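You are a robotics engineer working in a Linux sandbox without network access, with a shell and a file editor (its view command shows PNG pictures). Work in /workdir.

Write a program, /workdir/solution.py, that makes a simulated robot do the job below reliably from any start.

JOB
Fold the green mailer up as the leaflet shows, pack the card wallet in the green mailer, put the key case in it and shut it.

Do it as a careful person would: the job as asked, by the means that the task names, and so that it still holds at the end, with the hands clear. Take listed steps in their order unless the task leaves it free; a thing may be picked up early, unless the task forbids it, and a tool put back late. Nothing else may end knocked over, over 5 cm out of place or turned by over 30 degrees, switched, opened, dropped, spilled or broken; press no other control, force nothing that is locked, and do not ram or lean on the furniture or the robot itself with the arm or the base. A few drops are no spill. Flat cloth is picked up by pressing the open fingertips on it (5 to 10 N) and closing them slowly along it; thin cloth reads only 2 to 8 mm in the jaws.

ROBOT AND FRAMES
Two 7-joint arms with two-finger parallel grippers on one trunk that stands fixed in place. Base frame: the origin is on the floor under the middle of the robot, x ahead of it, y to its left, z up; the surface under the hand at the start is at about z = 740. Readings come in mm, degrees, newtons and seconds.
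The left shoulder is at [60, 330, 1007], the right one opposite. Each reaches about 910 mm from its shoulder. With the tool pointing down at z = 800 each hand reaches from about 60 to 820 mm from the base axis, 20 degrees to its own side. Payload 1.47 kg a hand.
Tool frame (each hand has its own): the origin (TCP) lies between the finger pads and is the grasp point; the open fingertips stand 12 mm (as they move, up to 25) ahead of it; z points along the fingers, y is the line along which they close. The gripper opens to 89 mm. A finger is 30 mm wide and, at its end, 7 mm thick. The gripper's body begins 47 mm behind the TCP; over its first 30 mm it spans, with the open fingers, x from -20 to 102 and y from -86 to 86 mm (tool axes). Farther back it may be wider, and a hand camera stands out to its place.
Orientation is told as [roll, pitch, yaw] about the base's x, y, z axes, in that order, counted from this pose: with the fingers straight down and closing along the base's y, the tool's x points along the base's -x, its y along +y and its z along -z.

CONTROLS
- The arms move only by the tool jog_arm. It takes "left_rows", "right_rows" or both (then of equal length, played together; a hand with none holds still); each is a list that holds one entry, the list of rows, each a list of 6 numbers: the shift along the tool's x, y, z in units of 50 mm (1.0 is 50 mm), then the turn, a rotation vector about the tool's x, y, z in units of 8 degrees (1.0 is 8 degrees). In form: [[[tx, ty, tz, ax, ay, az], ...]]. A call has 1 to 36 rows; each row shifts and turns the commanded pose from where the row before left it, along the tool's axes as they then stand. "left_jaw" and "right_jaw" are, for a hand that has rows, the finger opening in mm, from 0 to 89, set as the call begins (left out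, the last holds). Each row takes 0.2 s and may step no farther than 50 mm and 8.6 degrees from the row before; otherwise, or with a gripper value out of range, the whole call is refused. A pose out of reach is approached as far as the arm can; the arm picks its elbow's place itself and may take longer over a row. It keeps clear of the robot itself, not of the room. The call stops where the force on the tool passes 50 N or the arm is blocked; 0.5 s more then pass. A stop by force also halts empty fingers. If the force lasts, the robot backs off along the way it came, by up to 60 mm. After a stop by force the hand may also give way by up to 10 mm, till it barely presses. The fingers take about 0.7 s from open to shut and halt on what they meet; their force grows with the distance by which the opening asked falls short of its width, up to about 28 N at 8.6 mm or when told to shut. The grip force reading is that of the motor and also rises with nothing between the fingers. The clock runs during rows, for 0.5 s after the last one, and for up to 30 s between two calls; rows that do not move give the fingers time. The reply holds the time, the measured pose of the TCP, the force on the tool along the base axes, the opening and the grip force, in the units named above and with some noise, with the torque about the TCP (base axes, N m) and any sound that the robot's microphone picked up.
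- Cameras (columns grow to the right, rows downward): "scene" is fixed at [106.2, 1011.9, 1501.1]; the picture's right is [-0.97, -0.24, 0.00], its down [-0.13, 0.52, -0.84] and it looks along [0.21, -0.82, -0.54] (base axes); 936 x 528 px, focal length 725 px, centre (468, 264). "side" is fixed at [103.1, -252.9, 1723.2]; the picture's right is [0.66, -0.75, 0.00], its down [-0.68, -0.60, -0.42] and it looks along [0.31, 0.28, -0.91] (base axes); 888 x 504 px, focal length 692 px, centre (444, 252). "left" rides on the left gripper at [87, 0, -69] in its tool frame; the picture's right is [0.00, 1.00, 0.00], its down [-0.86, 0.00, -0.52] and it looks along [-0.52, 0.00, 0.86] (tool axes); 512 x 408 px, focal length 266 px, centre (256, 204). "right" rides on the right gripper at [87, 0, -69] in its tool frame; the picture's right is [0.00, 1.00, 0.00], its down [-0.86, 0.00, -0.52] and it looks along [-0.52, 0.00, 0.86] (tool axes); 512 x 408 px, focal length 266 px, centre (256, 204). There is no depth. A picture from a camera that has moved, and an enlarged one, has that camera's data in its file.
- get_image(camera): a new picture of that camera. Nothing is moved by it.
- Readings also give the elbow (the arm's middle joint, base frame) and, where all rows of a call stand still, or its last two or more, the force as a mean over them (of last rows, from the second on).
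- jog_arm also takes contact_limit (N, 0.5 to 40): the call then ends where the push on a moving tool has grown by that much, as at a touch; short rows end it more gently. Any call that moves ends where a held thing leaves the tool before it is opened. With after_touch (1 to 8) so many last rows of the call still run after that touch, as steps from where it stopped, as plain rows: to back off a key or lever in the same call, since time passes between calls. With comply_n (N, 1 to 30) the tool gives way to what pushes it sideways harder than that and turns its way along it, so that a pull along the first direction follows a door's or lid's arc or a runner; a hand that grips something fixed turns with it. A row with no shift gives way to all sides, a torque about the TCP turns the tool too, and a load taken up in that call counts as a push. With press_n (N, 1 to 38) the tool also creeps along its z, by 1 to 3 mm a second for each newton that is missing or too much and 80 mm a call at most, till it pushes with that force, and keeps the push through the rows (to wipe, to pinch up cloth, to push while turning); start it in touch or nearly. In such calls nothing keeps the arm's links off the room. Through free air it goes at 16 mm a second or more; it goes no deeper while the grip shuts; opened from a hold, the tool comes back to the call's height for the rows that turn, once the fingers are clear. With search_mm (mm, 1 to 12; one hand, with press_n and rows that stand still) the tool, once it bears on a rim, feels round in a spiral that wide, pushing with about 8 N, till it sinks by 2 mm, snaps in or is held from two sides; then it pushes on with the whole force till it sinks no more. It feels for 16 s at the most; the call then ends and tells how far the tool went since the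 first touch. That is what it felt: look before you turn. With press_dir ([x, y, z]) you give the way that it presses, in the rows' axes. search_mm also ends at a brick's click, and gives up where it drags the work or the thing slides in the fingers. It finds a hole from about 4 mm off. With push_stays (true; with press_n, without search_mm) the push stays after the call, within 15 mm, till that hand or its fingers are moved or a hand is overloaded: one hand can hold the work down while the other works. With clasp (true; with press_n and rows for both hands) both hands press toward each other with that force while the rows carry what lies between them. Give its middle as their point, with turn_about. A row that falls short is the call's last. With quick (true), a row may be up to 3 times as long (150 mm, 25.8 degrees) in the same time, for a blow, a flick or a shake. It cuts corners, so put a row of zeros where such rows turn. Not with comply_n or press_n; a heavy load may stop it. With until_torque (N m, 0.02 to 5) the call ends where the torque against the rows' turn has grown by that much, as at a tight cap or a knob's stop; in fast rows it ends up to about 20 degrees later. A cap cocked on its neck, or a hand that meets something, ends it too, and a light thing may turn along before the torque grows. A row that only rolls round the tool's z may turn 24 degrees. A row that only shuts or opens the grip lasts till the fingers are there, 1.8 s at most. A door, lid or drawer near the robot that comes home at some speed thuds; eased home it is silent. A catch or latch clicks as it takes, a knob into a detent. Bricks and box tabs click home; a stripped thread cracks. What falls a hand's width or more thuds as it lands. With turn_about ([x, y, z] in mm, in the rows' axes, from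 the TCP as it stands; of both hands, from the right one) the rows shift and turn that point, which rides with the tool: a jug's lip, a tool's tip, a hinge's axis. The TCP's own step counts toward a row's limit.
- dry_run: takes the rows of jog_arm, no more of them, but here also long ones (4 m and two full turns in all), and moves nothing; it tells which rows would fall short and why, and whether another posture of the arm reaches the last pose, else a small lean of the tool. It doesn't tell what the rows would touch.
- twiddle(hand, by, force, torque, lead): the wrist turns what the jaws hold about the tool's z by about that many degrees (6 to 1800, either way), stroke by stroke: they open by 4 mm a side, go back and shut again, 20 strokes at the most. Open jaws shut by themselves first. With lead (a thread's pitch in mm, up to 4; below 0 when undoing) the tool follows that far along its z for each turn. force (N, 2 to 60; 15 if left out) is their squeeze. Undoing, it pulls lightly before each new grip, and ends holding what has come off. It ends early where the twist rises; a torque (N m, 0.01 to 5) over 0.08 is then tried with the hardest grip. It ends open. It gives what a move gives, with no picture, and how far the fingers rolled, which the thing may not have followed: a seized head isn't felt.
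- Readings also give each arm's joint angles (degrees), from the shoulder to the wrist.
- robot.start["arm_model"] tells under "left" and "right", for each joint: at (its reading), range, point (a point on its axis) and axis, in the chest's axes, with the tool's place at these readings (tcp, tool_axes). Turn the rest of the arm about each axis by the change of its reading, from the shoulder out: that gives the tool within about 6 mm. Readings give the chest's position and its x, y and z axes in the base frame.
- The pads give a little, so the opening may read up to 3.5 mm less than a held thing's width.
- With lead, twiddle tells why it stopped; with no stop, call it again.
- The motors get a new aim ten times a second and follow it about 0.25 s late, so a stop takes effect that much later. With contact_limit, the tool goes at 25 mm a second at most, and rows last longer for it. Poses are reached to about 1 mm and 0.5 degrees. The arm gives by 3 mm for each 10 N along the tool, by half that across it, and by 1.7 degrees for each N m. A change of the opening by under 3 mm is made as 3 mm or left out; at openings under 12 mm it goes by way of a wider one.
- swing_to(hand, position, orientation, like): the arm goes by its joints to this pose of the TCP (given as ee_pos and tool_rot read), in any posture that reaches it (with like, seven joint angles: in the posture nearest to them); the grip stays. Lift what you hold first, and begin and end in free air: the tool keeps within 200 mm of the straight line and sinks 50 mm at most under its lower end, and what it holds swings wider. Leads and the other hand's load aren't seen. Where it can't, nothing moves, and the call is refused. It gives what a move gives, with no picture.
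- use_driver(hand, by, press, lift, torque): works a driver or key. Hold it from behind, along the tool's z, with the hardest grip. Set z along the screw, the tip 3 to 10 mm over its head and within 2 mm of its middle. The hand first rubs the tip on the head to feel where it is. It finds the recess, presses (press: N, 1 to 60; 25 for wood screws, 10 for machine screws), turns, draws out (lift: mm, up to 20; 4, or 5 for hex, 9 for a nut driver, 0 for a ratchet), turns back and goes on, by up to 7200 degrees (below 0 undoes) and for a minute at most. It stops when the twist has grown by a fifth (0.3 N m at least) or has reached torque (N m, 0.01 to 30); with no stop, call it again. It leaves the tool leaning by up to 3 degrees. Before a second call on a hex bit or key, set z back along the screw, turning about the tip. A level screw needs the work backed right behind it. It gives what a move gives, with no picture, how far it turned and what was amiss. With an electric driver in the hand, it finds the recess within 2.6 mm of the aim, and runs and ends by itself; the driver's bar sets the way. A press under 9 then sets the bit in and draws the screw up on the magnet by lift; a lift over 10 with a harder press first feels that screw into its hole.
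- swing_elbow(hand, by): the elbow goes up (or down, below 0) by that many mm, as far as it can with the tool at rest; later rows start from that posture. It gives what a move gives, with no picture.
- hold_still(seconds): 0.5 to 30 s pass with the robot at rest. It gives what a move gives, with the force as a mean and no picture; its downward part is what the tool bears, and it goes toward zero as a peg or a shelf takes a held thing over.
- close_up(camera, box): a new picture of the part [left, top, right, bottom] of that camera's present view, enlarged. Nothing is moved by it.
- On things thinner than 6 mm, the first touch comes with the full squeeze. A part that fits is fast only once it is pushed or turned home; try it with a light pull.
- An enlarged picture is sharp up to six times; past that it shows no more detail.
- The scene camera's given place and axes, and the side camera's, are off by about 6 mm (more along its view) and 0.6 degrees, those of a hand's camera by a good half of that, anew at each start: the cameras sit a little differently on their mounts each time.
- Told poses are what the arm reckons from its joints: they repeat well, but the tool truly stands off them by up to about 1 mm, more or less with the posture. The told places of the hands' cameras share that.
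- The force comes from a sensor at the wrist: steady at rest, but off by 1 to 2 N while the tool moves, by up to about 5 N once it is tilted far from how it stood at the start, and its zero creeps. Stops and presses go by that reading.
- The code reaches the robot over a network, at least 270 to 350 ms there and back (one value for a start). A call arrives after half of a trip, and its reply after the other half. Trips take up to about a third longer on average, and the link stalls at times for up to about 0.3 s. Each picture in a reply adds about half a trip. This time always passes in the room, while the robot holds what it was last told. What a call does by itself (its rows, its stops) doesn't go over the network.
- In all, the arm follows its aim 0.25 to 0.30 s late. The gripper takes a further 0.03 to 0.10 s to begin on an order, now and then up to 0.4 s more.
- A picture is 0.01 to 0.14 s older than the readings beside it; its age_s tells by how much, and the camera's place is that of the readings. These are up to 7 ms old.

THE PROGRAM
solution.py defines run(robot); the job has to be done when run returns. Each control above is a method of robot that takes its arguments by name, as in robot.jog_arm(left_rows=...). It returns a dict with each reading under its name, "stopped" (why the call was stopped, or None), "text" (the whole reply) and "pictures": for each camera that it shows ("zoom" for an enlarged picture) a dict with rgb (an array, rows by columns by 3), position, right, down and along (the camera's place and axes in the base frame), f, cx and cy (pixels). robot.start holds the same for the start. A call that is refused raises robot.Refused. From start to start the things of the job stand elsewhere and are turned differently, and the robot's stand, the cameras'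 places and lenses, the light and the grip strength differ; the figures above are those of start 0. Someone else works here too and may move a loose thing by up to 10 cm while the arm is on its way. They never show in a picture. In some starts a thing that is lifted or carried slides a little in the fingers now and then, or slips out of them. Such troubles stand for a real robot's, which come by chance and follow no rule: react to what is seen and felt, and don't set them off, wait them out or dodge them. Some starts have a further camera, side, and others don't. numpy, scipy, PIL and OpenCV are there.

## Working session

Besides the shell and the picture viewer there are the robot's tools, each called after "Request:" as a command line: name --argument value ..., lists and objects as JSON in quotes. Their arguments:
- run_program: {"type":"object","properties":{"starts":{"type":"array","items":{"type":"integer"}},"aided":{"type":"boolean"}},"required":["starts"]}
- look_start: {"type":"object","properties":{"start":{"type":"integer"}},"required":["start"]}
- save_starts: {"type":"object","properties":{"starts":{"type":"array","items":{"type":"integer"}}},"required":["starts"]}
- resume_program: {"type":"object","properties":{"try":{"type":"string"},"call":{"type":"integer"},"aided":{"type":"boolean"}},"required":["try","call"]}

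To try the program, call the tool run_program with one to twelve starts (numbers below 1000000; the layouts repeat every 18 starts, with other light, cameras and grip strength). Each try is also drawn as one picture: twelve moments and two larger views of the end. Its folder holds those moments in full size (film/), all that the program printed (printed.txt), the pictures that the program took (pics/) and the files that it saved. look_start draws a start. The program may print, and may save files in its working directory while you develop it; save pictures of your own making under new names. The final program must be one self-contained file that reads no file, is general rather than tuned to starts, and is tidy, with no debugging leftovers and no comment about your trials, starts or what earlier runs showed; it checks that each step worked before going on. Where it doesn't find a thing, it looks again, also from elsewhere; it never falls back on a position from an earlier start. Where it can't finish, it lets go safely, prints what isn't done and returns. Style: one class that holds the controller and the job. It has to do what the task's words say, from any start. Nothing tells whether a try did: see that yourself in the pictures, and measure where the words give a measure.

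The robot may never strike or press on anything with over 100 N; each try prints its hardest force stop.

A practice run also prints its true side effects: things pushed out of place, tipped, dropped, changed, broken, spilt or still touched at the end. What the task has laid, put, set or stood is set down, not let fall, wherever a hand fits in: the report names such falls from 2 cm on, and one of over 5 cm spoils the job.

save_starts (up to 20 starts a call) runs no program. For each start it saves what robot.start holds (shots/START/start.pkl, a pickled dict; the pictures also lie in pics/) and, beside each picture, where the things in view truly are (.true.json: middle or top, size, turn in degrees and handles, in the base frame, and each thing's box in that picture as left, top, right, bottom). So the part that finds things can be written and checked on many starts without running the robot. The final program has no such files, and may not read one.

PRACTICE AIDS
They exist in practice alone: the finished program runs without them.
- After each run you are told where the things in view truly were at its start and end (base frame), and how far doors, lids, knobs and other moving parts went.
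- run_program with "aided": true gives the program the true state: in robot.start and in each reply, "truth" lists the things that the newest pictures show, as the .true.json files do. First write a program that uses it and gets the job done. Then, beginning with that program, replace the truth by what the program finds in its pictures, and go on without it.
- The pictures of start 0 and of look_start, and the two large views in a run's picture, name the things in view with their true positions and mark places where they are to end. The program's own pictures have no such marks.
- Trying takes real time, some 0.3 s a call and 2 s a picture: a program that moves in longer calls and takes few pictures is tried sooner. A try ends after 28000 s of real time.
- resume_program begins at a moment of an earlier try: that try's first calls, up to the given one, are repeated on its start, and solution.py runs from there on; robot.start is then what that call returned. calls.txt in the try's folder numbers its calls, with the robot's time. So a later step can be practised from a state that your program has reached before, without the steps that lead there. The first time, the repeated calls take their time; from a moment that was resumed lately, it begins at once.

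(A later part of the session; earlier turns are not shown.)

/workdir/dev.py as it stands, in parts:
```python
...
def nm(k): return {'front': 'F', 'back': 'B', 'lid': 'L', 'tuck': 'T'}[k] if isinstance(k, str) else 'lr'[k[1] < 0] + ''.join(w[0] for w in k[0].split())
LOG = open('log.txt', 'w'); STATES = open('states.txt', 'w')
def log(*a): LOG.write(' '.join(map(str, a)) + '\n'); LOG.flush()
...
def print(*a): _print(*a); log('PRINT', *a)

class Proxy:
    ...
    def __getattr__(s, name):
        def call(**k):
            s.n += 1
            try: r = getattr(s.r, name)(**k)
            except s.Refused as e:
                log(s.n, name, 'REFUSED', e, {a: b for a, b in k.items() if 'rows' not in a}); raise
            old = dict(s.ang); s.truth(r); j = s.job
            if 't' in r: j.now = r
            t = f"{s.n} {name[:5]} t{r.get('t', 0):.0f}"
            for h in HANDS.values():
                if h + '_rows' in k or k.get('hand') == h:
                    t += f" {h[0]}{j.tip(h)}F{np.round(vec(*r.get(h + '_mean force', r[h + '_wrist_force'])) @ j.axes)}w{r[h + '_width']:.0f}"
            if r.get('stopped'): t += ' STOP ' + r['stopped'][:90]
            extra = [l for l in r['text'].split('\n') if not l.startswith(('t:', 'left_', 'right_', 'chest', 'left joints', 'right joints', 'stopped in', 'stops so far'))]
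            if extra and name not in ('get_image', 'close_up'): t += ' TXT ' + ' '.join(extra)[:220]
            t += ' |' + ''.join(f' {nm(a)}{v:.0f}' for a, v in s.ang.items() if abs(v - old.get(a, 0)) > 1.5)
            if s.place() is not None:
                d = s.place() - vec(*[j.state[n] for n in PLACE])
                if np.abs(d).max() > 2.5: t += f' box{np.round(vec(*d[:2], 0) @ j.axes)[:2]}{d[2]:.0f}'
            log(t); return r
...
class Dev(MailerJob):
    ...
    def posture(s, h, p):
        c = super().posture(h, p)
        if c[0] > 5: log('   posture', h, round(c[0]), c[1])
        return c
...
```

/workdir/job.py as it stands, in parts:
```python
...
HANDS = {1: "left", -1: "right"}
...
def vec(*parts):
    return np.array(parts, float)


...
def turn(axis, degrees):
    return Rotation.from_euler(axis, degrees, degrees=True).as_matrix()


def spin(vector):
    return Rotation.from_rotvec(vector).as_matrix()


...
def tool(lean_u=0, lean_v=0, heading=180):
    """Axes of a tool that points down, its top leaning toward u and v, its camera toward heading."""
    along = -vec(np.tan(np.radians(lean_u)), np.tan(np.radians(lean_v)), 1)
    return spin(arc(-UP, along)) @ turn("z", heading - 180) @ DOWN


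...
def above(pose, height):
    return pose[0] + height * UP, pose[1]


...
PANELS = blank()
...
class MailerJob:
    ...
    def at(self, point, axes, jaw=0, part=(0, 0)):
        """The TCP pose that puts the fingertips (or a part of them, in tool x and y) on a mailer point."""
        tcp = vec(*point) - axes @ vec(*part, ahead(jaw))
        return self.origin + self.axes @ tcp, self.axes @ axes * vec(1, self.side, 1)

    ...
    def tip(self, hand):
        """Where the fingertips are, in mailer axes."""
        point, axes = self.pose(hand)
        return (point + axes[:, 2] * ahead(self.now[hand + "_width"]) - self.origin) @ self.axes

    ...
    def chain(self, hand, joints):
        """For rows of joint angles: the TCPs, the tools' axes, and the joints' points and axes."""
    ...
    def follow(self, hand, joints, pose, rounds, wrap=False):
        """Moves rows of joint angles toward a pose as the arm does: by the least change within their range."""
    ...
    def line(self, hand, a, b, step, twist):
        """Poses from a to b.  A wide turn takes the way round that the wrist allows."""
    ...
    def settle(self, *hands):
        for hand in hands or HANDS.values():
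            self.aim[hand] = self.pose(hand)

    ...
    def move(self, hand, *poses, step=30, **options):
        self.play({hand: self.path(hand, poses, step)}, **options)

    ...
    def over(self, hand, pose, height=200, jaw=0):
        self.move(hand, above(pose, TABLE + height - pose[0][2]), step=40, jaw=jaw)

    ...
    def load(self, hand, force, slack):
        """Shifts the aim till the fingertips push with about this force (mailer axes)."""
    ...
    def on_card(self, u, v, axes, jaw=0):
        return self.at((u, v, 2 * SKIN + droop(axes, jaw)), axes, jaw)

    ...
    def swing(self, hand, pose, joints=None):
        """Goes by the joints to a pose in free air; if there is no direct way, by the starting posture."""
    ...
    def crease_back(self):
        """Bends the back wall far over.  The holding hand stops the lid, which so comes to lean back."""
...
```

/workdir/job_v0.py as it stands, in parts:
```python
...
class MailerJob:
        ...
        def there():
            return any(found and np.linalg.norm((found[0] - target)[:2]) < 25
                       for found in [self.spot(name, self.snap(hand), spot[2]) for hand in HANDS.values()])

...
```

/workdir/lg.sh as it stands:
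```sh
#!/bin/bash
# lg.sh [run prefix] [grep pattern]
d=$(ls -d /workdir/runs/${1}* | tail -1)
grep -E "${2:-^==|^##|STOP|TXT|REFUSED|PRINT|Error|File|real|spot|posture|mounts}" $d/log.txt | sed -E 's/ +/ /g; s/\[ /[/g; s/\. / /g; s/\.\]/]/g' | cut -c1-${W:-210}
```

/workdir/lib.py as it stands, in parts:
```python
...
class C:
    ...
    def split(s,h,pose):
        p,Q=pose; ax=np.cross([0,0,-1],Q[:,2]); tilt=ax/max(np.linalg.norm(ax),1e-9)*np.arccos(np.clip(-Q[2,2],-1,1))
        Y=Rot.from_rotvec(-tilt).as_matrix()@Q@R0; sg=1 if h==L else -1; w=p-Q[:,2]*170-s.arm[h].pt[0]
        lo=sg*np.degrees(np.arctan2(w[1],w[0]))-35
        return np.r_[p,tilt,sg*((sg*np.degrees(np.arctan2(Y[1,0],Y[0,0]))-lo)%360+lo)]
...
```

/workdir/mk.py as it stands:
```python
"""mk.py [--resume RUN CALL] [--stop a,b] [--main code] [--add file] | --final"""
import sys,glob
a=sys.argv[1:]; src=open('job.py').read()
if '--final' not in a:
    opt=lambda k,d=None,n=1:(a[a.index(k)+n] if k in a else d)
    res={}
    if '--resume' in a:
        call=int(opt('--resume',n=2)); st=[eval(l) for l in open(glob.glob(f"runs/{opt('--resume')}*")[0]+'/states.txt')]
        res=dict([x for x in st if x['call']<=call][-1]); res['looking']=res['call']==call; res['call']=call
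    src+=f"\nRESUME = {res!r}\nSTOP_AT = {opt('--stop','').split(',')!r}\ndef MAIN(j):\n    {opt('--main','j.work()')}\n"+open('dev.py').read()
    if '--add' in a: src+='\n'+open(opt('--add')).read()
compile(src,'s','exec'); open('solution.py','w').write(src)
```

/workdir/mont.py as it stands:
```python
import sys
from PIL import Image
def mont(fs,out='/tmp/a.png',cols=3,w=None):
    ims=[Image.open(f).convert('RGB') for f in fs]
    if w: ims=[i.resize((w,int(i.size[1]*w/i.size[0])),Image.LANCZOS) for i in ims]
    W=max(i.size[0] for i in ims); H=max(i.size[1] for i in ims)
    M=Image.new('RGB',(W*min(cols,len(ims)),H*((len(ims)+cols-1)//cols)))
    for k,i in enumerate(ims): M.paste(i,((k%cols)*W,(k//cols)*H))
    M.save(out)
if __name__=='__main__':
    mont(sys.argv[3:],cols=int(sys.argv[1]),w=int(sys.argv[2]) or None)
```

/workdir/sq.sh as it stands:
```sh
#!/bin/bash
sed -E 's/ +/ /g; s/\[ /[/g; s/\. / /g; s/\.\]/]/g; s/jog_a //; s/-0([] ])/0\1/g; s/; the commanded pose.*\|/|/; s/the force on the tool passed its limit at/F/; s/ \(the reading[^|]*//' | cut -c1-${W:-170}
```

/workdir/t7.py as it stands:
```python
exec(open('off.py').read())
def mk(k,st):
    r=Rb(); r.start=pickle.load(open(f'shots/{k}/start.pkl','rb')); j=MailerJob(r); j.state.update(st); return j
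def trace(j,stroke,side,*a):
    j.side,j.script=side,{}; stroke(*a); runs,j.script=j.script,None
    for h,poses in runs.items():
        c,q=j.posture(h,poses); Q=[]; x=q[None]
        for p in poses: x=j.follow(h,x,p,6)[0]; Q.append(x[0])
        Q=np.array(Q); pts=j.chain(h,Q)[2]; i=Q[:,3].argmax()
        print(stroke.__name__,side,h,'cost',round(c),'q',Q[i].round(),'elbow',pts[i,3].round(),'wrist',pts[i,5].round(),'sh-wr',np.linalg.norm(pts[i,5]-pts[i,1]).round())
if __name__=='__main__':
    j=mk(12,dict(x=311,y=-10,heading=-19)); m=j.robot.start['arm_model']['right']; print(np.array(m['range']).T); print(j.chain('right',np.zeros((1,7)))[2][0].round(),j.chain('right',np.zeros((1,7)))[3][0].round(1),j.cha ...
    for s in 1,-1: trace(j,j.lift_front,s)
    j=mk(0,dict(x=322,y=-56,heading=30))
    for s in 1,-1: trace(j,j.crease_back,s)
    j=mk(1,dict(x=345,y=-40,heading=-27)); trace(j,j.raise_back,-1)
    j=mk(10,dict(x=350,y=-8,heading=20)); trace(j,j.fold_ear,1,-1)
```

```bash
cd /workdir && cat x2.py; cat runs/054_start6/log.txt | ./sq.sh | head -70; grep -E "^(35|52|69) " runs/053_start12/log.txt | ./sq.sh
```

```text
def xp(j):
    import pickle
    p=j.robot; j.state.update(zip(PLACE,p.place())); data=[]
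    j.swing('left',(vec(400,330,1080),DOWN))
    def tipat(x,y,z,axes): return vec(x,y,TABLE+z)-axes[:,2]*ahead(0),axes
    def tp(h): 
        q,a=j.pose(h); return q+a[:,2]*ahead(0)-TABLE*UP
    h='right'
    for head,xs in ((180,(215,200,190,180)),(270,(200,190,180,170)),(90,(190,))):
        axes=tool(0,0,head); ps=[tipat(xs[0],-20,150,axes),tipat(xs[-1],-20,3,axes)]
        try:
            j.swing(h,ps[0],j.posture(h,ps)[1]); j.grip(h,0)
            for x in xs:
                j.settle(); j.move(h,tipat(x,-20,20,axes))
                d=p.r.dry_run(right_rows=[[[0,0,19/50,0,0,0]]])['text'][:150]
                j.move(h,tipat(x,-20,1,axes),step=5); log('X',head,x,tp(h),np.round(j.now[h+'_wrist_force']),d)
                j.settle(); j.move(h,above(j.aim[h],20))
            j.move(h,above(j.aim[h],150))
        except (RuntimeError,p.Refused) as e: log('X fail',head,str(e)[:80]); j.settle(); j.move(h,above(j.aim[h],150))
    for h,x,y,axes in (('right',300,-57,turn('z',30)@tool(-14,-10)),('right',310,-40,turn('z',-27)@tool(-4,-10,248)),('right',430,0,tool(-14,-10)),('right',345,20,tool(28,-15,0)),('right',560,20,tool(0,0))):
        pose=tipat(x,y,3+droop(axes),axes); ps=[above(pose,200),pose]
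        j.swing(h,ps[0],j.posture(h,ps)[1]); j.move(h,above(pose,10)); j.move(h,above(pose,3),step=4,still=3)
        rec=lambda:data.append(dict(aim=j.aim[h],pose=j.pose(h),F=vec(*j.now[h+'_mean force']),T=j.now[h+'_ft_torque'],q=j.now[h+'_joint angles'],key=(x,y)))
        rec(); j.move(h,above(pose,0),step=1,still=3); rec()
        tcp, frame, points, ax = (a[0] for a in j.chain(h, np.array([j.now[h + "_joint angles"]])))
        lever = np.cross(ax, tcp + frame[:, 2] * ahead(0) - points); C=lever.T/vec(115,115,77,77,77,62,62)/1e4@lever
        log('X pose',x,y,'q',vec(*j.now[h+'_joint angles']),'Cz',np.round(C[2]*100))
        try:
            for k in range(6):
                step=-C[2]*6
                j.move(h,(j.aim[h][0]+step,axes),step=1.5,still=3); rec(); log('X    ',data[-1]['F'],j.pose(h)[0]-j.aim[h][0],'model',C@data[-1]['F'])
                if data[-1]['F'][2]>28: break
        except RuntimeError as e: log('X fail',str(e)[:80])
        j.move(h,above(j.aim[h],200))
    pickle.dump(data,open('cal.pkl','wb'))
 MOVED leather jaw cover [0 65 0] to [415 440 751] -82.0
 MOVED thread reel [0 75 0] to [510 440 764] -90.0
1 swing t2 l[105.3 329.6 328.2]F[0 0 0]w89 |
2 swing t5 r[-104.1 -5.6 162.3]F[0 1 0]w89 |
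3 t7 r[-103.7 -5.4 150.5]F[0 0 0]w0 |
4 t9 r[-104 -6.8 19.3]F[0 0 0]w0 |
5 t11 r[-103.9 -6.2 2.9]F[-1 -3 8]w0 |
X 180 215 [214.8 -20.5 2.9] [-1 -3 8] every row is in reach
6 t12 r[-104.5 -6.9 20.1]F[0 0 0]w0 |
7 t13 r[-118.3 -4.7 20.1]F[0 0 0]w0 |
8 t15 r[-118.2 -4.2 3.1]F[-1 -2 6]w0 |
X 180 200 [200.3 -19.4 3.1] [-1 -2 6] every row is in reach
9 t16 r[-118.6 -5 21 ]F[0 0 0]w0 |
10 t18 r[-128 -3.3 19.9]F[0 0 0]w0 |
11 t20 r[-128.4 -3.5 0.3]F[0 0 0]w0 |
X 180 190 [190.2 -19.4 0.3] [0 0 0] every row is in reach
12 t21 r[-128.3 -3.5 20.7]F[0 0 0]w0 |
13 t22 r[-138.7 -3.6 19.8]F[0 0 0]w0 |
14 t24 r[-138.5 -3.4 0.8]F[0 0 0]w0 |
X 180 180 [180 -20 0.8] [0 0 0] every row is in reach
15 t25 r[-138.8 -3.7 21.1]F[0 0 0]w0 |
16 t27 r[-137.7 -4.4 171 ]F[-1 0 0]w0 |
17 swing t33 r[-118.3 -4.1 149.6]F[0 0 0]w0 |
18 t34 r[-118.3 -4.3 149.9]F[0 0 0]w0 |
19 t36 r[-119.8 -5.2 19.8]F[0 0 0]w0 |
20 t38 r[-119.6 -5.7 0.9]F[0 0 0]w0 |
X 270 200 [199.1 -21 0.9] [0 0 0] every row is in reach
21 t39 r[-119.3 -5.5 20.8]F[0 0 0]w0 |
22 t40 r[-128.7 -4.3 19.9]F[0 0 0]w0 |
23 t42 r[-129.2 -3.5 0.8]F[0 0 0]w0 |
X 270 190 [189.4 -19.5 0.8] [0 0 0] every row is in reach
24 t44 r[-128.5 -4 20.5]F[0 0 0]w0 |
25 t45 r[-138 -2.7 20.6]F[0 0 0]w0 |
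26 t47 r[-139 -3.6 1.3]F[0 0 0]w0 |
X 270 180 [179.6 -20.3 1.3] [0 0 0] every row is in reach
27 t48 r[-138.6 -3.8 20.8]F[0 0 0]w0 |
28 t49 r[-148.6 -2.6 20.9]F[0 0 0]w0 |
29 t51 r[-148.4 -2.5 1.5]F[0 0 0]w0 |
X 270 170 [170.1 -19.8 1.5] [0 0 0] every row is in reach
30 t52 r[-148.9 -1.8 20.8]F[-1 0 0]w0 |
31 t54 r[-148.6 -2.1 171.2]F[0 0 0]w0 |
32 swing t58 r[-128.2 -3.9 150.1]F[0 0 0]w0 |
33 t60 r[-128.3 -3.9 150.2]F[0 0 0]w0 |
34 t62 r[-128.8 -4.4 20 ]F[0 0 0]w0 |
35 t64 r[-129.2 -5.1 1.1]F[0 0 0]w0 |
X 90 190 [189.5 -21.1 1.1] [0 0 0] every row is in reach
36 t65 r[-129 -4.7 20.8]F[0 0 0]w0 |
37 t67 r[-130 -4.8 171.4]F[0 0 0]w0 |
38 swing t71 r[-20.8 -49 207.9]F[0 0 0]w0 |
39 t73 r[-22.2 -47.9 16.8]F[0 0 0]w0 |
40 t75 r[-22.3 -48.1 10.5]F[0 0 0]w0 |
41 t77 r[-21.7 -47.6 7.3]F[0 0 0]w0 |
X pose 300 -57 q [-56.3 71.8 85.1 156.4 -98 57.5 -106.7] Cz [8 16 19]
42 t79 r[-22.1 -49.1 7.1]F[1 1 2]w0 |
X [0.7 1 2.1] [-0.2 0.4 0.7] model [0.4 0.5 0.6]
43 t81 r[-22.3 -49.2 6.9]F[1 1 4]w0 |
X [0.9 1.1 4.5] [0.1 1.2 1.6] model [0.8 0.9 1.1]
44 t83 r[-22.2 -49.8 6.6]F[2 2 6]w0 |
X [1.7 2.2 6.3] [0.6 1.6 2.5] model [1.3 1.4 1.7]
45 t85 r[-22.4 -50.2 6.5]F[1 3 9]w0 |
X [1 2.6 8.6] [0.9 2 3.5] model [1 1.9 2.1]
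46 t87 r[-23 -51 6.4]F[2 3 11]w0 |
X [1.8 2.7 10.9] [0.8 2.2 4.5] model [1.6 2.3 2.6]
47 t89 r[-23 -51 6.4]F[2 4 13]w0 |
X [2.2 4.6 12.8] [1.2 3.1 5.6] model [1.8 3 3.3]
48 t91 r[-24.8 -54.4 200.4]F[-1 0 0]w0 | box[-2 -3]0
49 swing t92 r[-9.9 -32 206.2]F[0 0 0]w0 | box[-2 -3]0
50 t94 r[-11 -31.6 15.4]F[0 0 0]w0 | box[-2 -3]0
51 t96 r[-11.1 -32.1 8.5]F[0 0 0]w0 | box[-2 -3]0
52 t98 r[-11.1 -32.2 5.8]F[0 0 1]w0 | box[-2 -3]0
35 t88 r[-132.5 -30.2 4.4]F[0 0 0]w0 |
52 t134 r[-131.1 -29.6 4.4]F[-1 0 0]w0 |
69 t180 r[-132.7 -29.9 4.1]F[0 -1 0]w0 |
```

```bash
cd /workdir && grep -E "^(18|19) " runs/053_start{1,4,7,10,14,18}/log.txt | ./sq.sh; python3 - <<'E'
import json
L=json.load(open('layouts.json'))
print(L['12'].keys())
import pickle
s=pickle.load(open('shots/12/start.pkl','rb')); print(s['text']); print([k for k in s])
E
cat > x3.py <<'E'
def xp(j):
    p=j.robot; j.side=1; j.settle()
    def show(t):
        log('X',t,j.tip('right'),'q',vec(*j.now['right_joint angles']),'elbow',j.now['right_elbow'],'rot',j.now['right_tool_rot'])
    show('start'); log(j.now['text'])
    pusher=lambda u,z:j.at((u,-30,z),tool())
    for u,z in ((-136,14),(-135,8),(-135,5),(-134,3),(-134,1),(-133,0),(-131,-1),(-128,-1),(-136,-1),(-140,-4)):
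        j.move('right',pusher(u,z),still=2); show((u,z))
    log(j.now['text'])
    j.move('right',pusher(-136,60))
E
python3 mk.py --resume 053_start12 17 --add x3.py --main 'j.survey(); xp(j)'
```

```text
runs/053_start1/log.txt:18 t47 r[-128.4 -29.6 0.5]F[-1 -1 3]w0 |
runs/053_start1/log.txt:19 t50 r[-126 -29.6 0.6]F[-12 -1 5]w0 |
runs/053_start4/log.txt:18 t48 r[-130 -30.7 0 ]F[-2 0 3]w0 |
runs/053_start4/log.txt:19 t51 r[-126.2 -30.9 0.6]F[-11 2 1]w0 |
runs/053_start7/log.txt:18 t49 r[-129.7 -30.2 0.2]F[-4 -1 7]w0 |
runs/053_start7/log.txt:19 t52 r[-126.2 -29.9 0.1]F[-12 -2 11]w0 |
runs/053_start10/log.txt:18 t43 r[-128.5 -28 0.1]F[-2 0 3]w0 |
runs/053_start10/log.txt:19 t46 r[-127 -28.3 0.3]F[-13 1 9]w0 |
runs/053_start14/log.txt:18 t47 r[-127.9 -29 0.1]F[-1 0 2]w0 |
runs/053_start14/log.txt:19 t50 r[-125.7 -29.4 0.1]F[-12 -1 6]w0 |
runs/053_start18/log.txt:18 t49 r[-128.1 -29.7 0.2]F[-4 0 7]w0 |
runs/053_start18/log.txt:19 t52 r[-125.4 -29.3 0.4]F[-12 -2 10]w0 |
dict_keys(['green mailer', 'card wallet', 'green mailer inside', 'key case', 'green mailer right lid wing', 'green mailer right back ear', 'green mailer lid', 'green mailer back wall', 'green mailer tuck flap', 'green mailer left inner wall', 'green mailer right outer wall', 'green mailer left wall top', 'green mailer left back ear', 'green mailer right wall top', 'green mailer left outer wall', 'green mailer right inner wall'])
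t: 0.0
left_ee_pos: [438.5, 148.1, 1040.5]
left_tool_rot: [0.0, 0.0, 0.1]
left_wrist_force: [0.0, 0.0, 0.0]
left_ft_torque: [0.0, 0.0, 0.0]
left_width: 88.8
left_grip_force: 0.1
left_joint angles: [39.0, -11.7, -12.0, 117.0, -2.5, 74.5, -152.0]
left_elbow: [59.9, 343.9, 1304.0]
right_ee_pos: [433.4, -163.6, 1004.8]
right_tool_rot: [0.0, 0.0, 0.0]
right_wrist_force: [0.0, 0.0, 0.0]
right_ft_torque: [0.0, 0.0, 0.0]
right_width: 88.8
right_grip_force: 0.1
right_joint angles: [66.6, -16.9, -38.2, 124.1, -11.1, 69.6, -146.5]
right_elbow: [71.9, -385.0, 1298.9]
chest position: [0.1, 0.2, 1006.9]
chest axes: [[1.0, 0.0004, 0.0], [-0.0004, 1.0, 0.0], [0.0, 0.0, 1.0]]
['stopped', 'text', 't', 'left_ee_pos', 'left_tool_rot', 'left_wrist_force', 'left_ft_torque', 'left_width', 'left_grip_force', 'left_joint angles', 'left_elbow', 'right_ee_pos', 'right_tool_rot', 'right_wrist_force', 'right_ft_torque', 'right_width', 'right_grip_force', 'right_joint angles', 'right_elbow', 'chest position', 'chest axes', 'pictures', 'arm_model']
```

Request:
resume_program --try "053_start12" --call 17 --aided true

```text
start 12: the program ran to its end; ended at 57 s after 11 calls; force stops 0; side effects: mailer is still touched; picture: runs/055_start12/film.png
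truly, at the start (base frame, mm): green mailer middle [315.0, -13.0, 741.0], turned -109.0 degrees; card wallet middle [462.0, 236.0, 748.0], turned -93.0 degrees; green mailer inside top [319.0, -14.0, 743.0], turned -109.0 degrees; key case middle [316.0, -259.0, 748.0], turned 99.0 degrees; green mailer right lid wing middle [439.0, -161.0, 741.0], turned to 0.0 degrees (shut 90.0, open 0.0); green mailer right back ear middle [357.0, -144.0, 741.0], turned to 0.0 degrees (shut 90.0, open 0.0); green mailer lid middle [471.0, -66.0, 741.0], turned to -0.0 degrees (shut 90.0, open 0.0); green mailer back wall middle [394.0, -39.0, 741.0], turned to -0.0 degrees (shut 90.0, open 0.0); green mailer tuck flap middle [544.0, -90.0, 741.0], turned to -0.0 degrees (shut 90.0, open 0.0); green mailer left inner wall middle [374.0, 162.0, 741.0], turned to 0.0 degrees (shut 90.0, open 0.0); green mailer right outer wall middle [277.0, -127.0, 741.0], turned to -0.0 degrees (shut 90.0, open 0.0); green mailer left wall top middle [364.0, 132.0, 741.0], turned to 0.0 degrees (shut 90.0, open 0.0); green mailer left back ear middle [428.0, 66.0, 741.0], turned to 0.0 degrees (shut 90.0, open 0.0); green mailer right wall top middle [266.0, -157.0, 741.0], turned to 0.0 degrees (shut 90.0, open 0.0); green mailer left outer wall middle [354.0, 101.0, 741.0], turned to -0.0 degrees (shut 90.0, open 0.0); green mailer right inner wall middle [256.0, -187.0, 741.0], turned to 0.0 degrees (shut 90.0, open 0.0)
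truly, at the end (base frame, mm): green mailer middle [315.0, -13.0, 741.0], turned -109.0 degrees; card wallet middle [462.0, 236.0, 748.0], turned -93.0 degrees; green mailer inside top [319.0, -14.0, 743.0], turned -109.0 degrees; key case middle [316.0, -259.0, 748.0], turned 99.0 degrees; green mailer back wall middle [394.0, -40.0, 741.0], turned to 0.0 degrees (shut 90.0, open 0.0); green mailer front wall middle [237.0, 14.0, 742.0], turned to 0.0 degrees (shut 90.0, open 0.0); green mailer right front ear middle [202.0, -92.0, 742.0], turned to 0.0 degrees (shut 90.0, open 0.0); green mailer right back ear middle [357.0, -144.0, 742.0], turned to 0.0 degrees (shut 90.0, open 0.0); green mailer right outer wall middle [276.0, -127.0, 741.0], turned to 0.0 degrees (shut 90.0, open 0.0); green mailer lid middle [471.0, -66.0, 741.0], turned to -0.0 degrees (shut 90.0, open 0.0); green mailer right wall top middle [266.0, -157.0, 742.0], turned to -0.0 degrees (shut 90.0, open 0.0); green mailer left back ear middle [428.0, 66.0, 742.0], turned to 0.0 degrees (shut 90.0, open 0.0); green mailer left outer wall middle [353.0, 101.0, 742.0], turned to 0.0 degrees (shut 90.0, open 0.0); green mailer left front ear middle [273.0, 118.0, 742.0], turned to 0.0 degrees (shut 90.0, open 0.0); green mailer right lid wing middle [439.0, -161.0, 742.0], turned to 0.0 degrees (shut 90.0, open 0.0); green mailer right inner wall middle [256.0, -187.0, 742.0], turned to -0.0 degrees (shut 90.0, open 0.0)
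truly, parts that move: green mailer right lid wing turns from 90 (shut) to 0 (open) degrees: 0 at the start, 0 to 0 on the way, 0 at the end; green mailer right back ear turns from 90 (shut) to 0 (open) degrees: 0 at the start, 0 to 0 on the way, 0 at the end; green mailer lid turns from 90 (shut) to 0 (open) degrees: -0 at the start, -0 to -0 on the way, -0 at the end; green mailer back wall turns from 90 (shut) to 0 (open) degrees: -0 at the start, -0 to -0 on the way, 0 at the end; green mailer tuck flap turns from 90 (shut) to 0 (open) degrees: -0 at the start, -0 to -0 on the way, -0 at the end; green mailer left inner wall turns from 90 (shut) to 0 (open) degrees: 0 at the start, 0 to 0 on the way, 0 at the end; green mailer right outer wall turns from 90 (shut) to 0 (open) degrees: -0 at the start, -0 to -0 on the way, 0 at the end; green mailer left wall top turns from 90 (shut) to 0 (open) degrees: 0 at the start, 0 to 0 on the way, 0 at the end
```

```bash
cd /workdir && W=260; cat runs/055_start12/log.txt | W=220 ./sq.sh | head -70
```

```text
X start [-137.5 -30.8 55.7] q [57.6 -7 13.6 152.1 3.2 35 -92.8] elbow [57.9, -311.1, 1304.0] rot [-0.2, 0.2, -18.8]
t: 40.9
left_ee_pos: [342.8, -46.8, 770.1]
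left_tool_rot: [15.4, -25.9, 157.6]
left_wrist_force: [5.2, -0.5, 28.5]
left_mean force: [5.7, -0.76, 30.48]
left_still pressing with: 26.5
left_ft_torque: [-0.16, -0.22, 0.04]
left_width: 0.0
left_grip_force: 21.8
left_joint angles: [11.4, 36.2, 35.0, 111.3, 4.8, 56.3, 22.1]
left_elbow: [258.0, 258.9, 1218.0]
right_ee_pos: [174.5, 2.0, 820.0]
right_tool_rot: [-0.2, 0.2, -18.8]
right_wrist_force: [-0.3, -0.1, -0.1]
right_mean force: [-0.28, -0.11, -0.01]
right_ft_torque: [0.02, -0.08, 0.01]
right_width: 0.0
right_grip_force: 22.9
right_joint angles: [57.6, -7.0, 13.6, 152.1, 3.2, 35.0, -92.8]
right_elbow: [57.9, -311.1, 1304.0]
left joints allow a turn about the tool's z of: [240.0, -170.0]
chest position: [-0.1, 0.2, 1006.9]
chest axes: [[1.0, 0.0, 0.0002], [0.0, 1.0, 0.0], [-0.0002, 0.0, 1.0]]
20 t43 r[-136.3 -29.8 14 ]F[0 0 0]w0 |
X (-136, 14) [-136.3 -29.8 14 ] q [56.7 0.9 13.9 153.1 -0.1 26.2 -90.6] elbow [79.9, -275.9, 1299.0] rot [-0.2, 0.2, -18.7]
21 t45 r[-134.8 -30 8 ]F[0 0 0]w0 |
X (-135, 8) [-134.8 -30 8 ] q [56.6 2.2 13.7 153.1 -0.8 24.9 -90.3] elbow [83.7, -271.0, 1298.1] rot [-0.2, 0.2, -18.8]
22 t46 r[-135.1 -29.7 5.6]F[0 0 0]w0 |
X (-135, 5) [-135.1 -29.7 5.6] q [56.6 2.7 13.7 153.1 -1.1 24.5 -90 ] elbow [85.0, -268.9, 1297.0] rot [-0.2, 0.2, -18.8]
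23 t50 r[-133.6 -29.7 2.9]F[0 0 0]w0 |
X (-134, 3) [-133.6 -29.7 2.9] q [-20.1 52 84.6 147 -70.7 56.1 -42.6] elbow [298.0, -361.1, 1184.0] rot [0.0, 0.1, -18.3]
24 t51 r[-133.6 -29.8 2.9]F[0 0 0]w0 |
X (-134, 1) [-133.6 -29.8 2.9] q [-20.1 52 84.6 147 -70.7 56.1 -42.6] elbow [298.0, -361.1, 1184.0] rot [0.0, 0.1, -18.3]
25 t53 r[-133.2 -29.2 1.9]F[0 0 0]w0 |
X (-133, 0) [-133.2 -29.2 1.9] q [-21 67.8 87.2 146.1 -79.3 70.2 -39.1] elbow [333.0, -379.2, 1115.0] rot [0.0, 0.1, -18.3]
26 t54 r[-130.5 -29.5 0.9]F[-1 0 0]w0 |
X (-131, -1) [-130.5 -29.5 0.9] q [-21.4 67.8 87 146.1 -79.4 70.1 -39.5] elbow [333.1, -380.1, 1115.1] rot [0.0, 0.1, -18.3]
27 t56 r[-127.9 -29.4 1 ]F[0 0 0]w0 |
X (-128, -1) [-127.9 -29.4 1 ] q [-21.8 67.8 87 146 -79.4 70.1 -40 ] elbow [332.0, -382.1, 1115.1] rot [0.0, 0.1, -18.3]
28 t57 r[-131.5 -29.5 1 ]F[0 0 0]w0 TXT right hand out of reach, approached as far as the arm can: row 1 (row 1: the arm would meet the robot's body; short by 4.0 mm and 0.0 degrees) |
Traceback (most recent call last):
 File "solution.py", line 1266, in run
 try: MAIN(j)
 ~~~~^^^
 File "solution.py", line 1176, in MAIN
 j.survey(); xp(j)
 ~~^^^
 File "solution.py", line 1278, in xp
 j.move('right',pusher(u,z),still=2); show((u,z))
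 ~~~~~~^^^^^^^^^^^^^^^^^^^^^^^^^^^^^
 File "solution.py", line 306, in move
 self.play({hand: self.path(hand, poses, step)}, **options)
 ~~~~~~~~~^^^^^^^^^^^^^^^^^^^^^^^^^^^^^^^^^^^^^^^^^^^^^^^^^
 File "solution.py", line 301, in play
 raise RuntimeError(why)
RuntimeError: out of reach

real 25 from 16:16:01
```

```bash
cd /workdir && ls runs/055_start12/film; python3 mont.py 1 1100 shots/12/pics/000_scene.png $(ls runs/055_start12/film/*.png | tail -2 | head -1)
```

```text
00_0s.png
01_6s.png
02_11s.png
03_17s.png
04_23s.png
05_30s.png
06_30s.png
07_37s.png
08_43s.png
09_50s.png
10_56s.png
11_57s.png
```

View /tmp/a.png

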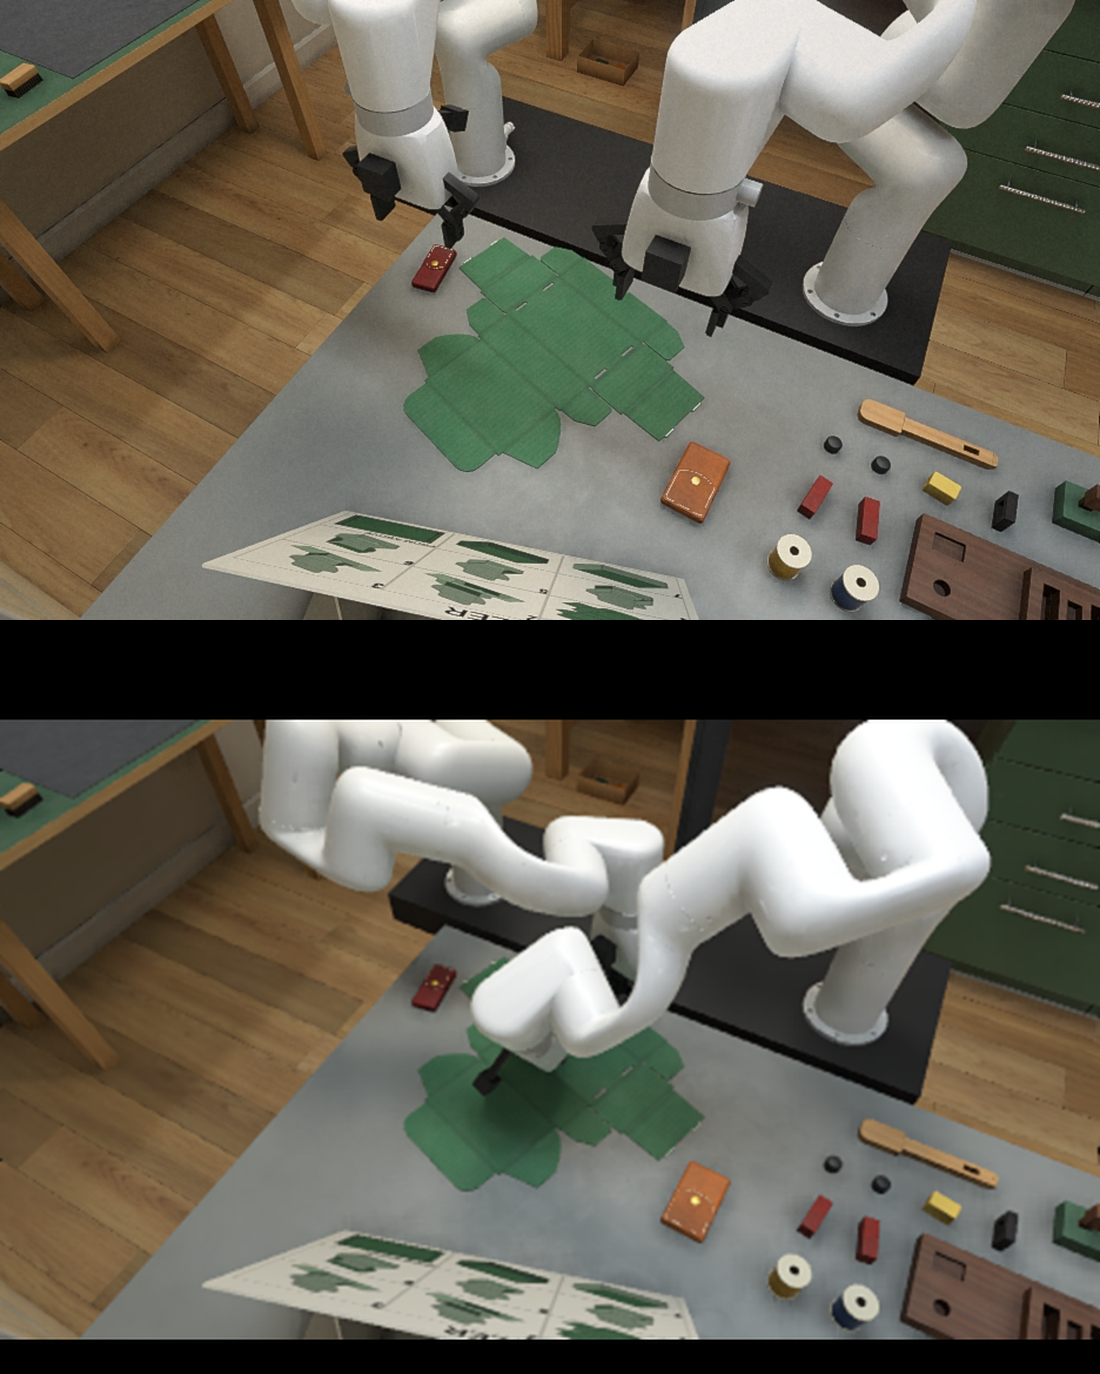

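```bash
cd /workdir
python3 - <<'E'
s=open('dev.py').read()
s=s.replace("""            s.n += 1
            try: r""","""            s.n += 1; pred = {}
            if name == 'jog_arm':
                for h in HANDS.values():
                    if h + '_rows' in k:
                        q = np.array([s.job.now[h + '_joint angles']]); P, A = s.job.aim[h]; Q = [q[0]]
                        for row in np.array(k[h + '_rows'][0]):
                            if np.abs(row).max() < 1e-9: continue
                            P, A = P + A @ row[:3] * 50, A @ spin(np.radians(row[3:] * 8)); q = s.job.follow(h, q, (P, A), 2)[0]; Q.append(q[0])
                        pred[h] = np.array(Q)
            if name == 'swing_to': pred[k['hand']] = np.array([k['like']])
            try: r""")
s=s.replace("""            t = f"{s.n} {name[:5]} t{r.get('t', 0):.0f}"
""","""            t = f"{s.n} {name[:5]} t{r.get('t', 0):.0f}"
            for h, Q in pred.items():
                q = vec(*r[h + '_joint angles']); JOINTS.write(repr((s.n, h, [*map(float, q)], [*map(float, Q[-1].round(1))])) + '\\n'); JOINTS.flush()
                if np.abs(Q - q).max(1).min() > 14 and (not r.get('stopped') or True): log('   SWIVEL', s.n, h, Q[0].round(), '->', q.round(), 'pred', Q[-1].round())
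""")
s=s.replace("STATES = open('states.txt', 'w')","STATES = open('states.txt', 'w'); JOINTS = open('joints.txt', 'w')")
open('dev.py','w').write(s)
E
sed -i 's/posture|mounts/posture|mounts|SWIVEL/' lg.sh
cat > x3.py <<'E'
def xp(j):
    j.side=1; j.script={}; j.crease_back(); runs,j.script=j.script,None; h='right'
    pose=j.on_card(-20,10,tool(-14,-10))
    for n in range(3):
        c,q=j.posture(h,runs[h]); log('X plan',c,q); j.settle()
        j.swing(h,runs[h][0],q); j.over(h,pose)
        for z in (120,80,50,30,15,8,4):
            j.move(h,above(pose,z)); log('X',z,vec(*j.now[h+'_joint angles']))
        j.move(h,above(pose,200))
E
python3 mk.py --resume 053_start18 100 --add x3.py --main 'j.survey(); xp(j)'
```

```text
(no output)
```

Request:
resume_program --try "053_start18" --call 100 --aided true

```text
start 18: the program ran to its end; ended at 339 s after 32 calls; force stops 0; side effects: none; picture: runs/056_start18/film.png
truly, at the start (base frame, mm): green mailer middle [333.0, -56.0, 741.0], turned -60.0 degrees; card wallet middle [410.0, 237.0, 748.0], turned 119.0 degrees; green mailer inside top [337.0, -54.0, 743.0], turned -60.0 degrees; key case middle [569.0, -315.0, 748.0], turned -119.0 degrees; green mailer left lid wing middle [426.0, 114.0, 741.0], turned to 0.0 degrees (shut 90.0, open 0.0); green mailer right inner wall middle [425.0, -215.0, 741.0], turned to 0.0 degrees (shut 90.0, open 0.0); green mailer lid middle [476.0, 26.0, 741.0], turned to -0.0 degrees (shut 90.0, open 0.0); green mailer right wall top middle [409.0, -188.0, 741.0], turned to 0.0 degrees (shut 90.0, open 0.0); green mailer left back ear middle [349.0, 81.0, 741.0], turned to 0.0 degrees (shut 90.0, open 0.0); green mailer tuck flap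 middle [543.0, 65.0, 741.0], turned to -0.0 degrees (shut 90.0, open 0.0); green mailer back wall middle [405.0, -14.0, 741.0], turned to -0.0 degrees (shut 90.0, open 0.0); green mailer right outer wall middle [393.0, -160.0, 741.0], turned to -0.0 degrees (shut 90.0, open 0.0); green mailer right front ear middle [317.0, -193.0, 741.0], turned to -0.0 degrees (shut 90.0, open 0.0); thread reel middle [510.0, 315.0, 764.0], turned -90.0 degrees; green mailer right back ear middle [459.0, -111.0, 741.0], turned to 0.0 degrees (shut 90.0, open 0.0); green mailer left outer wall middle [274.0, 49.0, 741.0], turned to -0.0 degrees (shut 90.0, open 0.0)
truly, at the end (base frame, mm): green mailer middle [322.0, -56.0, 741.0], turned -60.0 degrees; card wallet middle [410.0, 237.0, 748.0], turned 119.0 degrees; green mailer inside top [325.0, -54.0, 743.0], turned -60.0 degrees; key case middle [569.0, -315.0, 748.0], turned -119.0 degrees; green mailer tuck flap middle [408.0, -7.0, 921.0], turned to 1.0 degrees (shut 90.0, open 0.0); green mailer lid middle [399.0, -12.0, 844.0], turned to 20.6 degrees (shut 90.0, open 0.0); green mailer left lid wing middle [349.0, 75.0, 845.0], turned to 1.4 degrees (shut 90.0, open 0.0); green mailer right lid wing middle [449.0, -100.0, 845.0], turned to 0.0 degrees (shut 90.0, open 0.0); green mailer front wall middle [274.0, -83.0, 770.0], turned to 87.4 degrees (shut 90.0, open 0.0); green mailer back wall middle [381.0, -23.0, 767.0], turned to 61.4 degrees (shut 90.0, open 0.0); green mailer left front ear middle [214.0, 10.0, 769.0], turned to -13.5 degrees (shut 90.0, open 0.0); green mailer right front ear middle [323.0, -182.0, 769.0], turned to -13.5 degrees (shut 90.0, open 0.0); green mailer left back ear middle [326.0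, 74.0, 766.0], turned to 0.0 degrees (shut 90.0, open 0.0); green mailer right back ear middle [435.0, -120.0, 766.0], turned to 0.0 degrees (shut 90.0, open 0.0); green mailer left outer wall middle [263.0, 48.0, 742.0], turned to 0.0 degrees (shut 90.0, open 0.0); green mailer right outer wall middle [381.0, -160.0, 742.0], turned to 0.0 degrees (shut 90.0, open 0.0)
truly, parts that move: green mailer left lid wing turns from 90 (shut) to 0 (open) degrees: 0 at the start, -0.2 to 13.5 on the way, 1.4 at the end; green mailer right inner wall turns from 90 (shut) to 0 (open) degrees: 0 at the start, 0 to 0.4 on the way, 0.3 at the end; green mailer lid turns from 90 (shut) to 0 (open) degrees: -0 at the start, -0 to 43.4 on the way, 20.6 at the end; green mailer right wall top turns from 90 (shut) to 0 (open) degrees: 0 at the start, -0.3 to 0 on the way, -0.3 at the end; green mailer left back ear turns from 90 (shut) to 0 (open) degrees: 0 at the start, 0 to 0 on the way, 0 at the end; green mailer tuck flap turns from 90 (shut) to 0 (open) degrees: -0 at the start, -0 to 1.6 on the way, 1 at the end; green mailer back wall turns from 90 (shut) to 0 (open) degrees: -0 at the start, -0 to 120.6 on the way, 61.4 at the end; green mailer right outer wall turns from 90 (shut) to 0 (open) degrees: -0 at the start, -0 to -0 on the way, 0 at the end
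```

```bash
cd /workdir && cat runs/056_start18/log.txt | W=200 ./sq.sh | head -70
```

```text
X plan 0.015440688926219082 [-10.8 -58 15.5 149.2 29 81.7 146 ]
103 swing t287 r[-97.2 -123.2 281.7]F[0 0 0]w68 |
104 t289 r[-20.6 10.2 176.7]F[0 0 0]w0 |
105 t291 r[-20.7 9.9 127.3]F[0 0 0]w0 |
X 120 [-5.9 -41.5 53.3 156.8 56.1 47.9 156 ]
106 t292 r[-20.4 9.7 87.7]F[0 0 0]w0 |
X 80 [-7.9 -33.7 60.1 158.8 61.3 37.9 152.4]
107 t293 r[-20.2 9.3 57.3]F[0 0 0]w0 |
X 50 [-11.4 -25.2 66.7 159.4 65.1 28.4 148.9]
108 t294 r[-20.2 9.4 37.5]F[0 0 0]w0 |
X 30 [-15.5 -17.5 72.5 159.4 66.6 20.3 146.7]
109 t295 r[-20.2 10 22.3]F[0 0 0]w0 |
X 15 [-21.2 -9.3 79 159.5 65.1 12.1 146.4]
110 t296 r[-20.3 9.2 16.1]F[0 0 0]w0 |
X 8 [-25.9 -4.4 83.3 160.1 61 7.3 148.6]
 SWIVEL 111 right [-26 -4 83 160 61 7 149] -> [-36 -18 95 157 80 19 136] pred [-31 0 87 161 51 3 155]
111 t298 r[-20.7 10 12 ]F[0 0 1]w0 |
X 4 [-36.1 -18 94.9 157.1 80.1 19.2 135.6]
112 t300 r[-20.6 9.3 207.9]F[0 0 0]w0 |
X plan 0.0 [-97.7 78.4 144.4 148.1 -35.7 87.5 -145.8]
113 swing t308 r[-95.8 -122.7 276.3]F[0 0 0]w0 | L21 B61
114 t310 r[-19.6 10.1 176.7]F[0 0 0]w0 |
115 t311 r[-19.8 9.8 128.5]F[0 0 0]w0 |
X 120 [-74.4 51.1 117.8 156.6 -56.5 48.3 -123.3]
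116 t312 r[-19.8 10.3 88.1]F[0 0 0]w0 |
X 80 [-71.8 44.6 109.4 158.6 -62.5 38.8 -120.7]
117 t313 r[-19.2 9.8 58.3]F[0 0 0]w0 |
X 50 [-66.9 39.1 100.8 158.8 -68.2 31.4 -117.4]
118 t314 r[-19 10.3 38 ]F[0 0 0]w0 |
X 30 [-61.7 33.9 93.5 158.5 -71.9 25 -114.5]
119 t316 r[-19.5 9.9 23.2]F[0 0 0]w0 |
X 15 [-56.3 31.2 86.9 157.9 -75.8 21.2 -111.3]
120 t317 r[-19.5 10.1 16.8]F[0 0 0]w0 |
X 8 [-53.3 30.3 83.4 157.4 -78.1 19.7 -109.3]
121 t318 r[-18.9 10.1 12.4]F[0 0 0]w0 |
X 4 [-51 30.1 80.8 156.9 -79.8 19.1 -107.9]
122 t320 r[-20.1 9.7 208.9]F[0 0 0]w0 |
X plan 0.2680221234802218 [-11.2 -58.1 15.8 149.1 29.3 81.9 145.7]
123 swing t326 r[-95.5 -122.4 276.8]F[0 0 0]w0 |
124 t328 r[-21 10.3 175 ]F[0 -1 0]w0 |
125 t330 r[-21.7 9.5 126.4]F[0 0 0]w0 |
X 120 [-7.2 -42.7 54.5 156.7 57.3 49.1 155.1]
126 t331 r[-21.9 10 86.6]F[0 0 0]w0 |
X 80 [-9.3 -35.3 61.7 158.8 62.9 39.3 151.6]
127 t332 r[-21.3 9.7 56.5]F[0 0 0]w0 |
X 50 [-13.3 -27 68.8 159.2 67 30 147.9]
128 t333 r[-21.4 10 36.3]F[0 0 0]w0 |
X 30 [-18 -19.6 75.2 159.1 69.1 22.3 145.2]
129 t334 r[-21.2 9.7 21.7]F[0 0 0]w0 |
X 15 [-25.5 -13.2 83.5 158.8 70.1 15.6 143 ]
130 t336 r[-22.2 9.9 14.8]F[-1 0 0]w0 |
X 8 [-32.7 -10.2 91.3 158.6 71.1 12.4 141.5]
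131 t337 r[-22.3 9.4 10.5]F[0 0 0]w0 |
X 4 [-38.8 -10.4 97.6 158.2 74 12.1 139 ]
132 t339 r[-20.8 9.1 207.1]F[0 0 0]w0 |
real 37 from 16:22:31
```

```bash
cd /workdir
cat > t8.py <<'E'
exec(open('t7.py').read().split("if __name__")[0])
j=mk(0,{})
def sig(h,Q):
    tcp,fr,pts,ax=j.chain(h,np.array(Q,float)); L=np.concatenate([np.cross(ax,tcp[:,None]-pts)/200,ax],2)
    return np.linalg.svd(L,compute_uv=False)[:,-1].round(3), np.linalg.norm(pts[:,5]-pts[:,1],axis=1).round(), np.linalg.norm((pts[:,5]-pts[:,1])[:,:2],axis=1).round(),np.linalg.norm((pts[:,6]-pts[:,1])[:,:2],axis=1).round()
np.set_printoptions(precision=3)
print(sig('right',[[-5.9,-41.5,53.3,156.8,56.1,47.9,156],[-11.4,-25.2,66.7,159.4,65.1,28.4,148.9],[-21.2,-9.3,79,159.5,65.1,12.1,146.4],[-25.9,-4.4,83.3,160.1,61,7.3,148.6],[-31,0,87,161,51,3,155],[-36.1,-18,94.9,157.1,80.1,19.2,135.6],[-38.8,-10.4,97.6,158.2,74,12.1,139],[-51,30.1,80.8,156.9,-79.8,19.1,-107.9],[-56.3,71.8,85.1,156.4,-98,57.5,-106.7]]))
print(sig('right',[[57.6,-7,13.6,152.1,3.2,35,-92.8],[56.6,2.7,13.7,153.1,-1.1,24.5,-90],[66.6,-16.9,-38.2,124.1,-11.1,69.6,-146.5],[24,21,14,131,41,41,21],[8,27,28,123,4,56,3],[29,11,14,148,20,15,115],[-109,63,102,171,-71,25,-93]]))
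print(sig('left',[[55,-8,9,164,3,25,-138],[-102,52,101,177,-70,22,-89],[11.4,36.2,35.0,111.3,4.8,56.3,22.1],[10,60,0,60,0,60,0],[10,70,0,30,0,80,0]]))
E
python3 t8.py
```

```text
(array([0.453, 0.31 , 0.162, 0.095, 0.047, 0.182, 0.107, 0.207, 0.446]), array([259., 246., 245., 242., 237., 257., 252., 258., 261.]), array([235., 242., 245., 242., 237., 257., 252., 258., 260.]), array([314., 314., 314., 314., 317., 314., 312., 315., 315.]))
(array([0.376, 0.278, 0.422, 0.398, 0.456, 0.208, 0.26 ]), array([283., 278., 414., 383., 419., 303., 186.]), array([276., 277., 334., 383., 419., 303., 185.]), array([352., 353., 409., 438., 451., 386., 260.]))
(array([0.3  , 0.222, 0.425, 0.239, 0.05 ]), array([222., 155., 467., 615., 648.]), array([221., 154., 467., 615., 644.]), array([295., 229., 510., 691., 720.]))
```

```bash
cd /workdir && cat > t9.py <<'E'
exec(open('off.py').read())
L=json.load(open('layouts.json'))
S=0.42; W,H=int(900*S),int(620*S); M=np.full((H*5,W*4,3),255,np.uint8)
for k in range(18):
    im=np.full((H,W,3),255,np.uint8); P=lambda p:np.int32(np.c_[(480-p[:,1])*S,(760-p[:,0])*S])
    l=L[str(k)]; m=l['green mailer']; R=turn('z',m['yaw']+90)[:2,:2]; c=np.array(m['centre'][:2])
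    for n,(_,_,_,o) in PANELS.items(): cv2.fillPoly(im,[P(np.array(o)@R.T+c)],(170,220,170))
    for n,t in l.items():
        if 'mailer' in n or 'size' not in t: continue
        q=np.array([(1,1),(1,-1),(-1,-1),(-1,1)])*np.array(t['size'][:2])/2@turn('z',t['yaw'])[:2,:2].T+t['centre'][:2]
        cv2.fillPoly(im,[P(q)],(0,120,255) if 'wallet' in n else (40,40,180) if 'key' in n else (120,120,120))
    cc=np.array([max(c[0],420),c[1].clip(-30,30)])
    cv2.polylines(im,[P(np.array([(55,216),(55,-216),(-55,-216),(-55,216)])+cc)],True,(200,0,0),1)
    cv2.line(im,*map(tuple,P(np.array([(160,400),(160,-400)]))),(0,0,0),1)
    cv2.putText(im,str(k),(5,20),0,0.7,(0,0,0),2); im[-1]=0; im[:,-1]=0
    M[k//4*H:k//4*H+H,k%4*W:k%4*W+W]=im
cv2.imwrite('/tmp/a.png',M)
E
python3 t9.py
```

```text
(no output)
```

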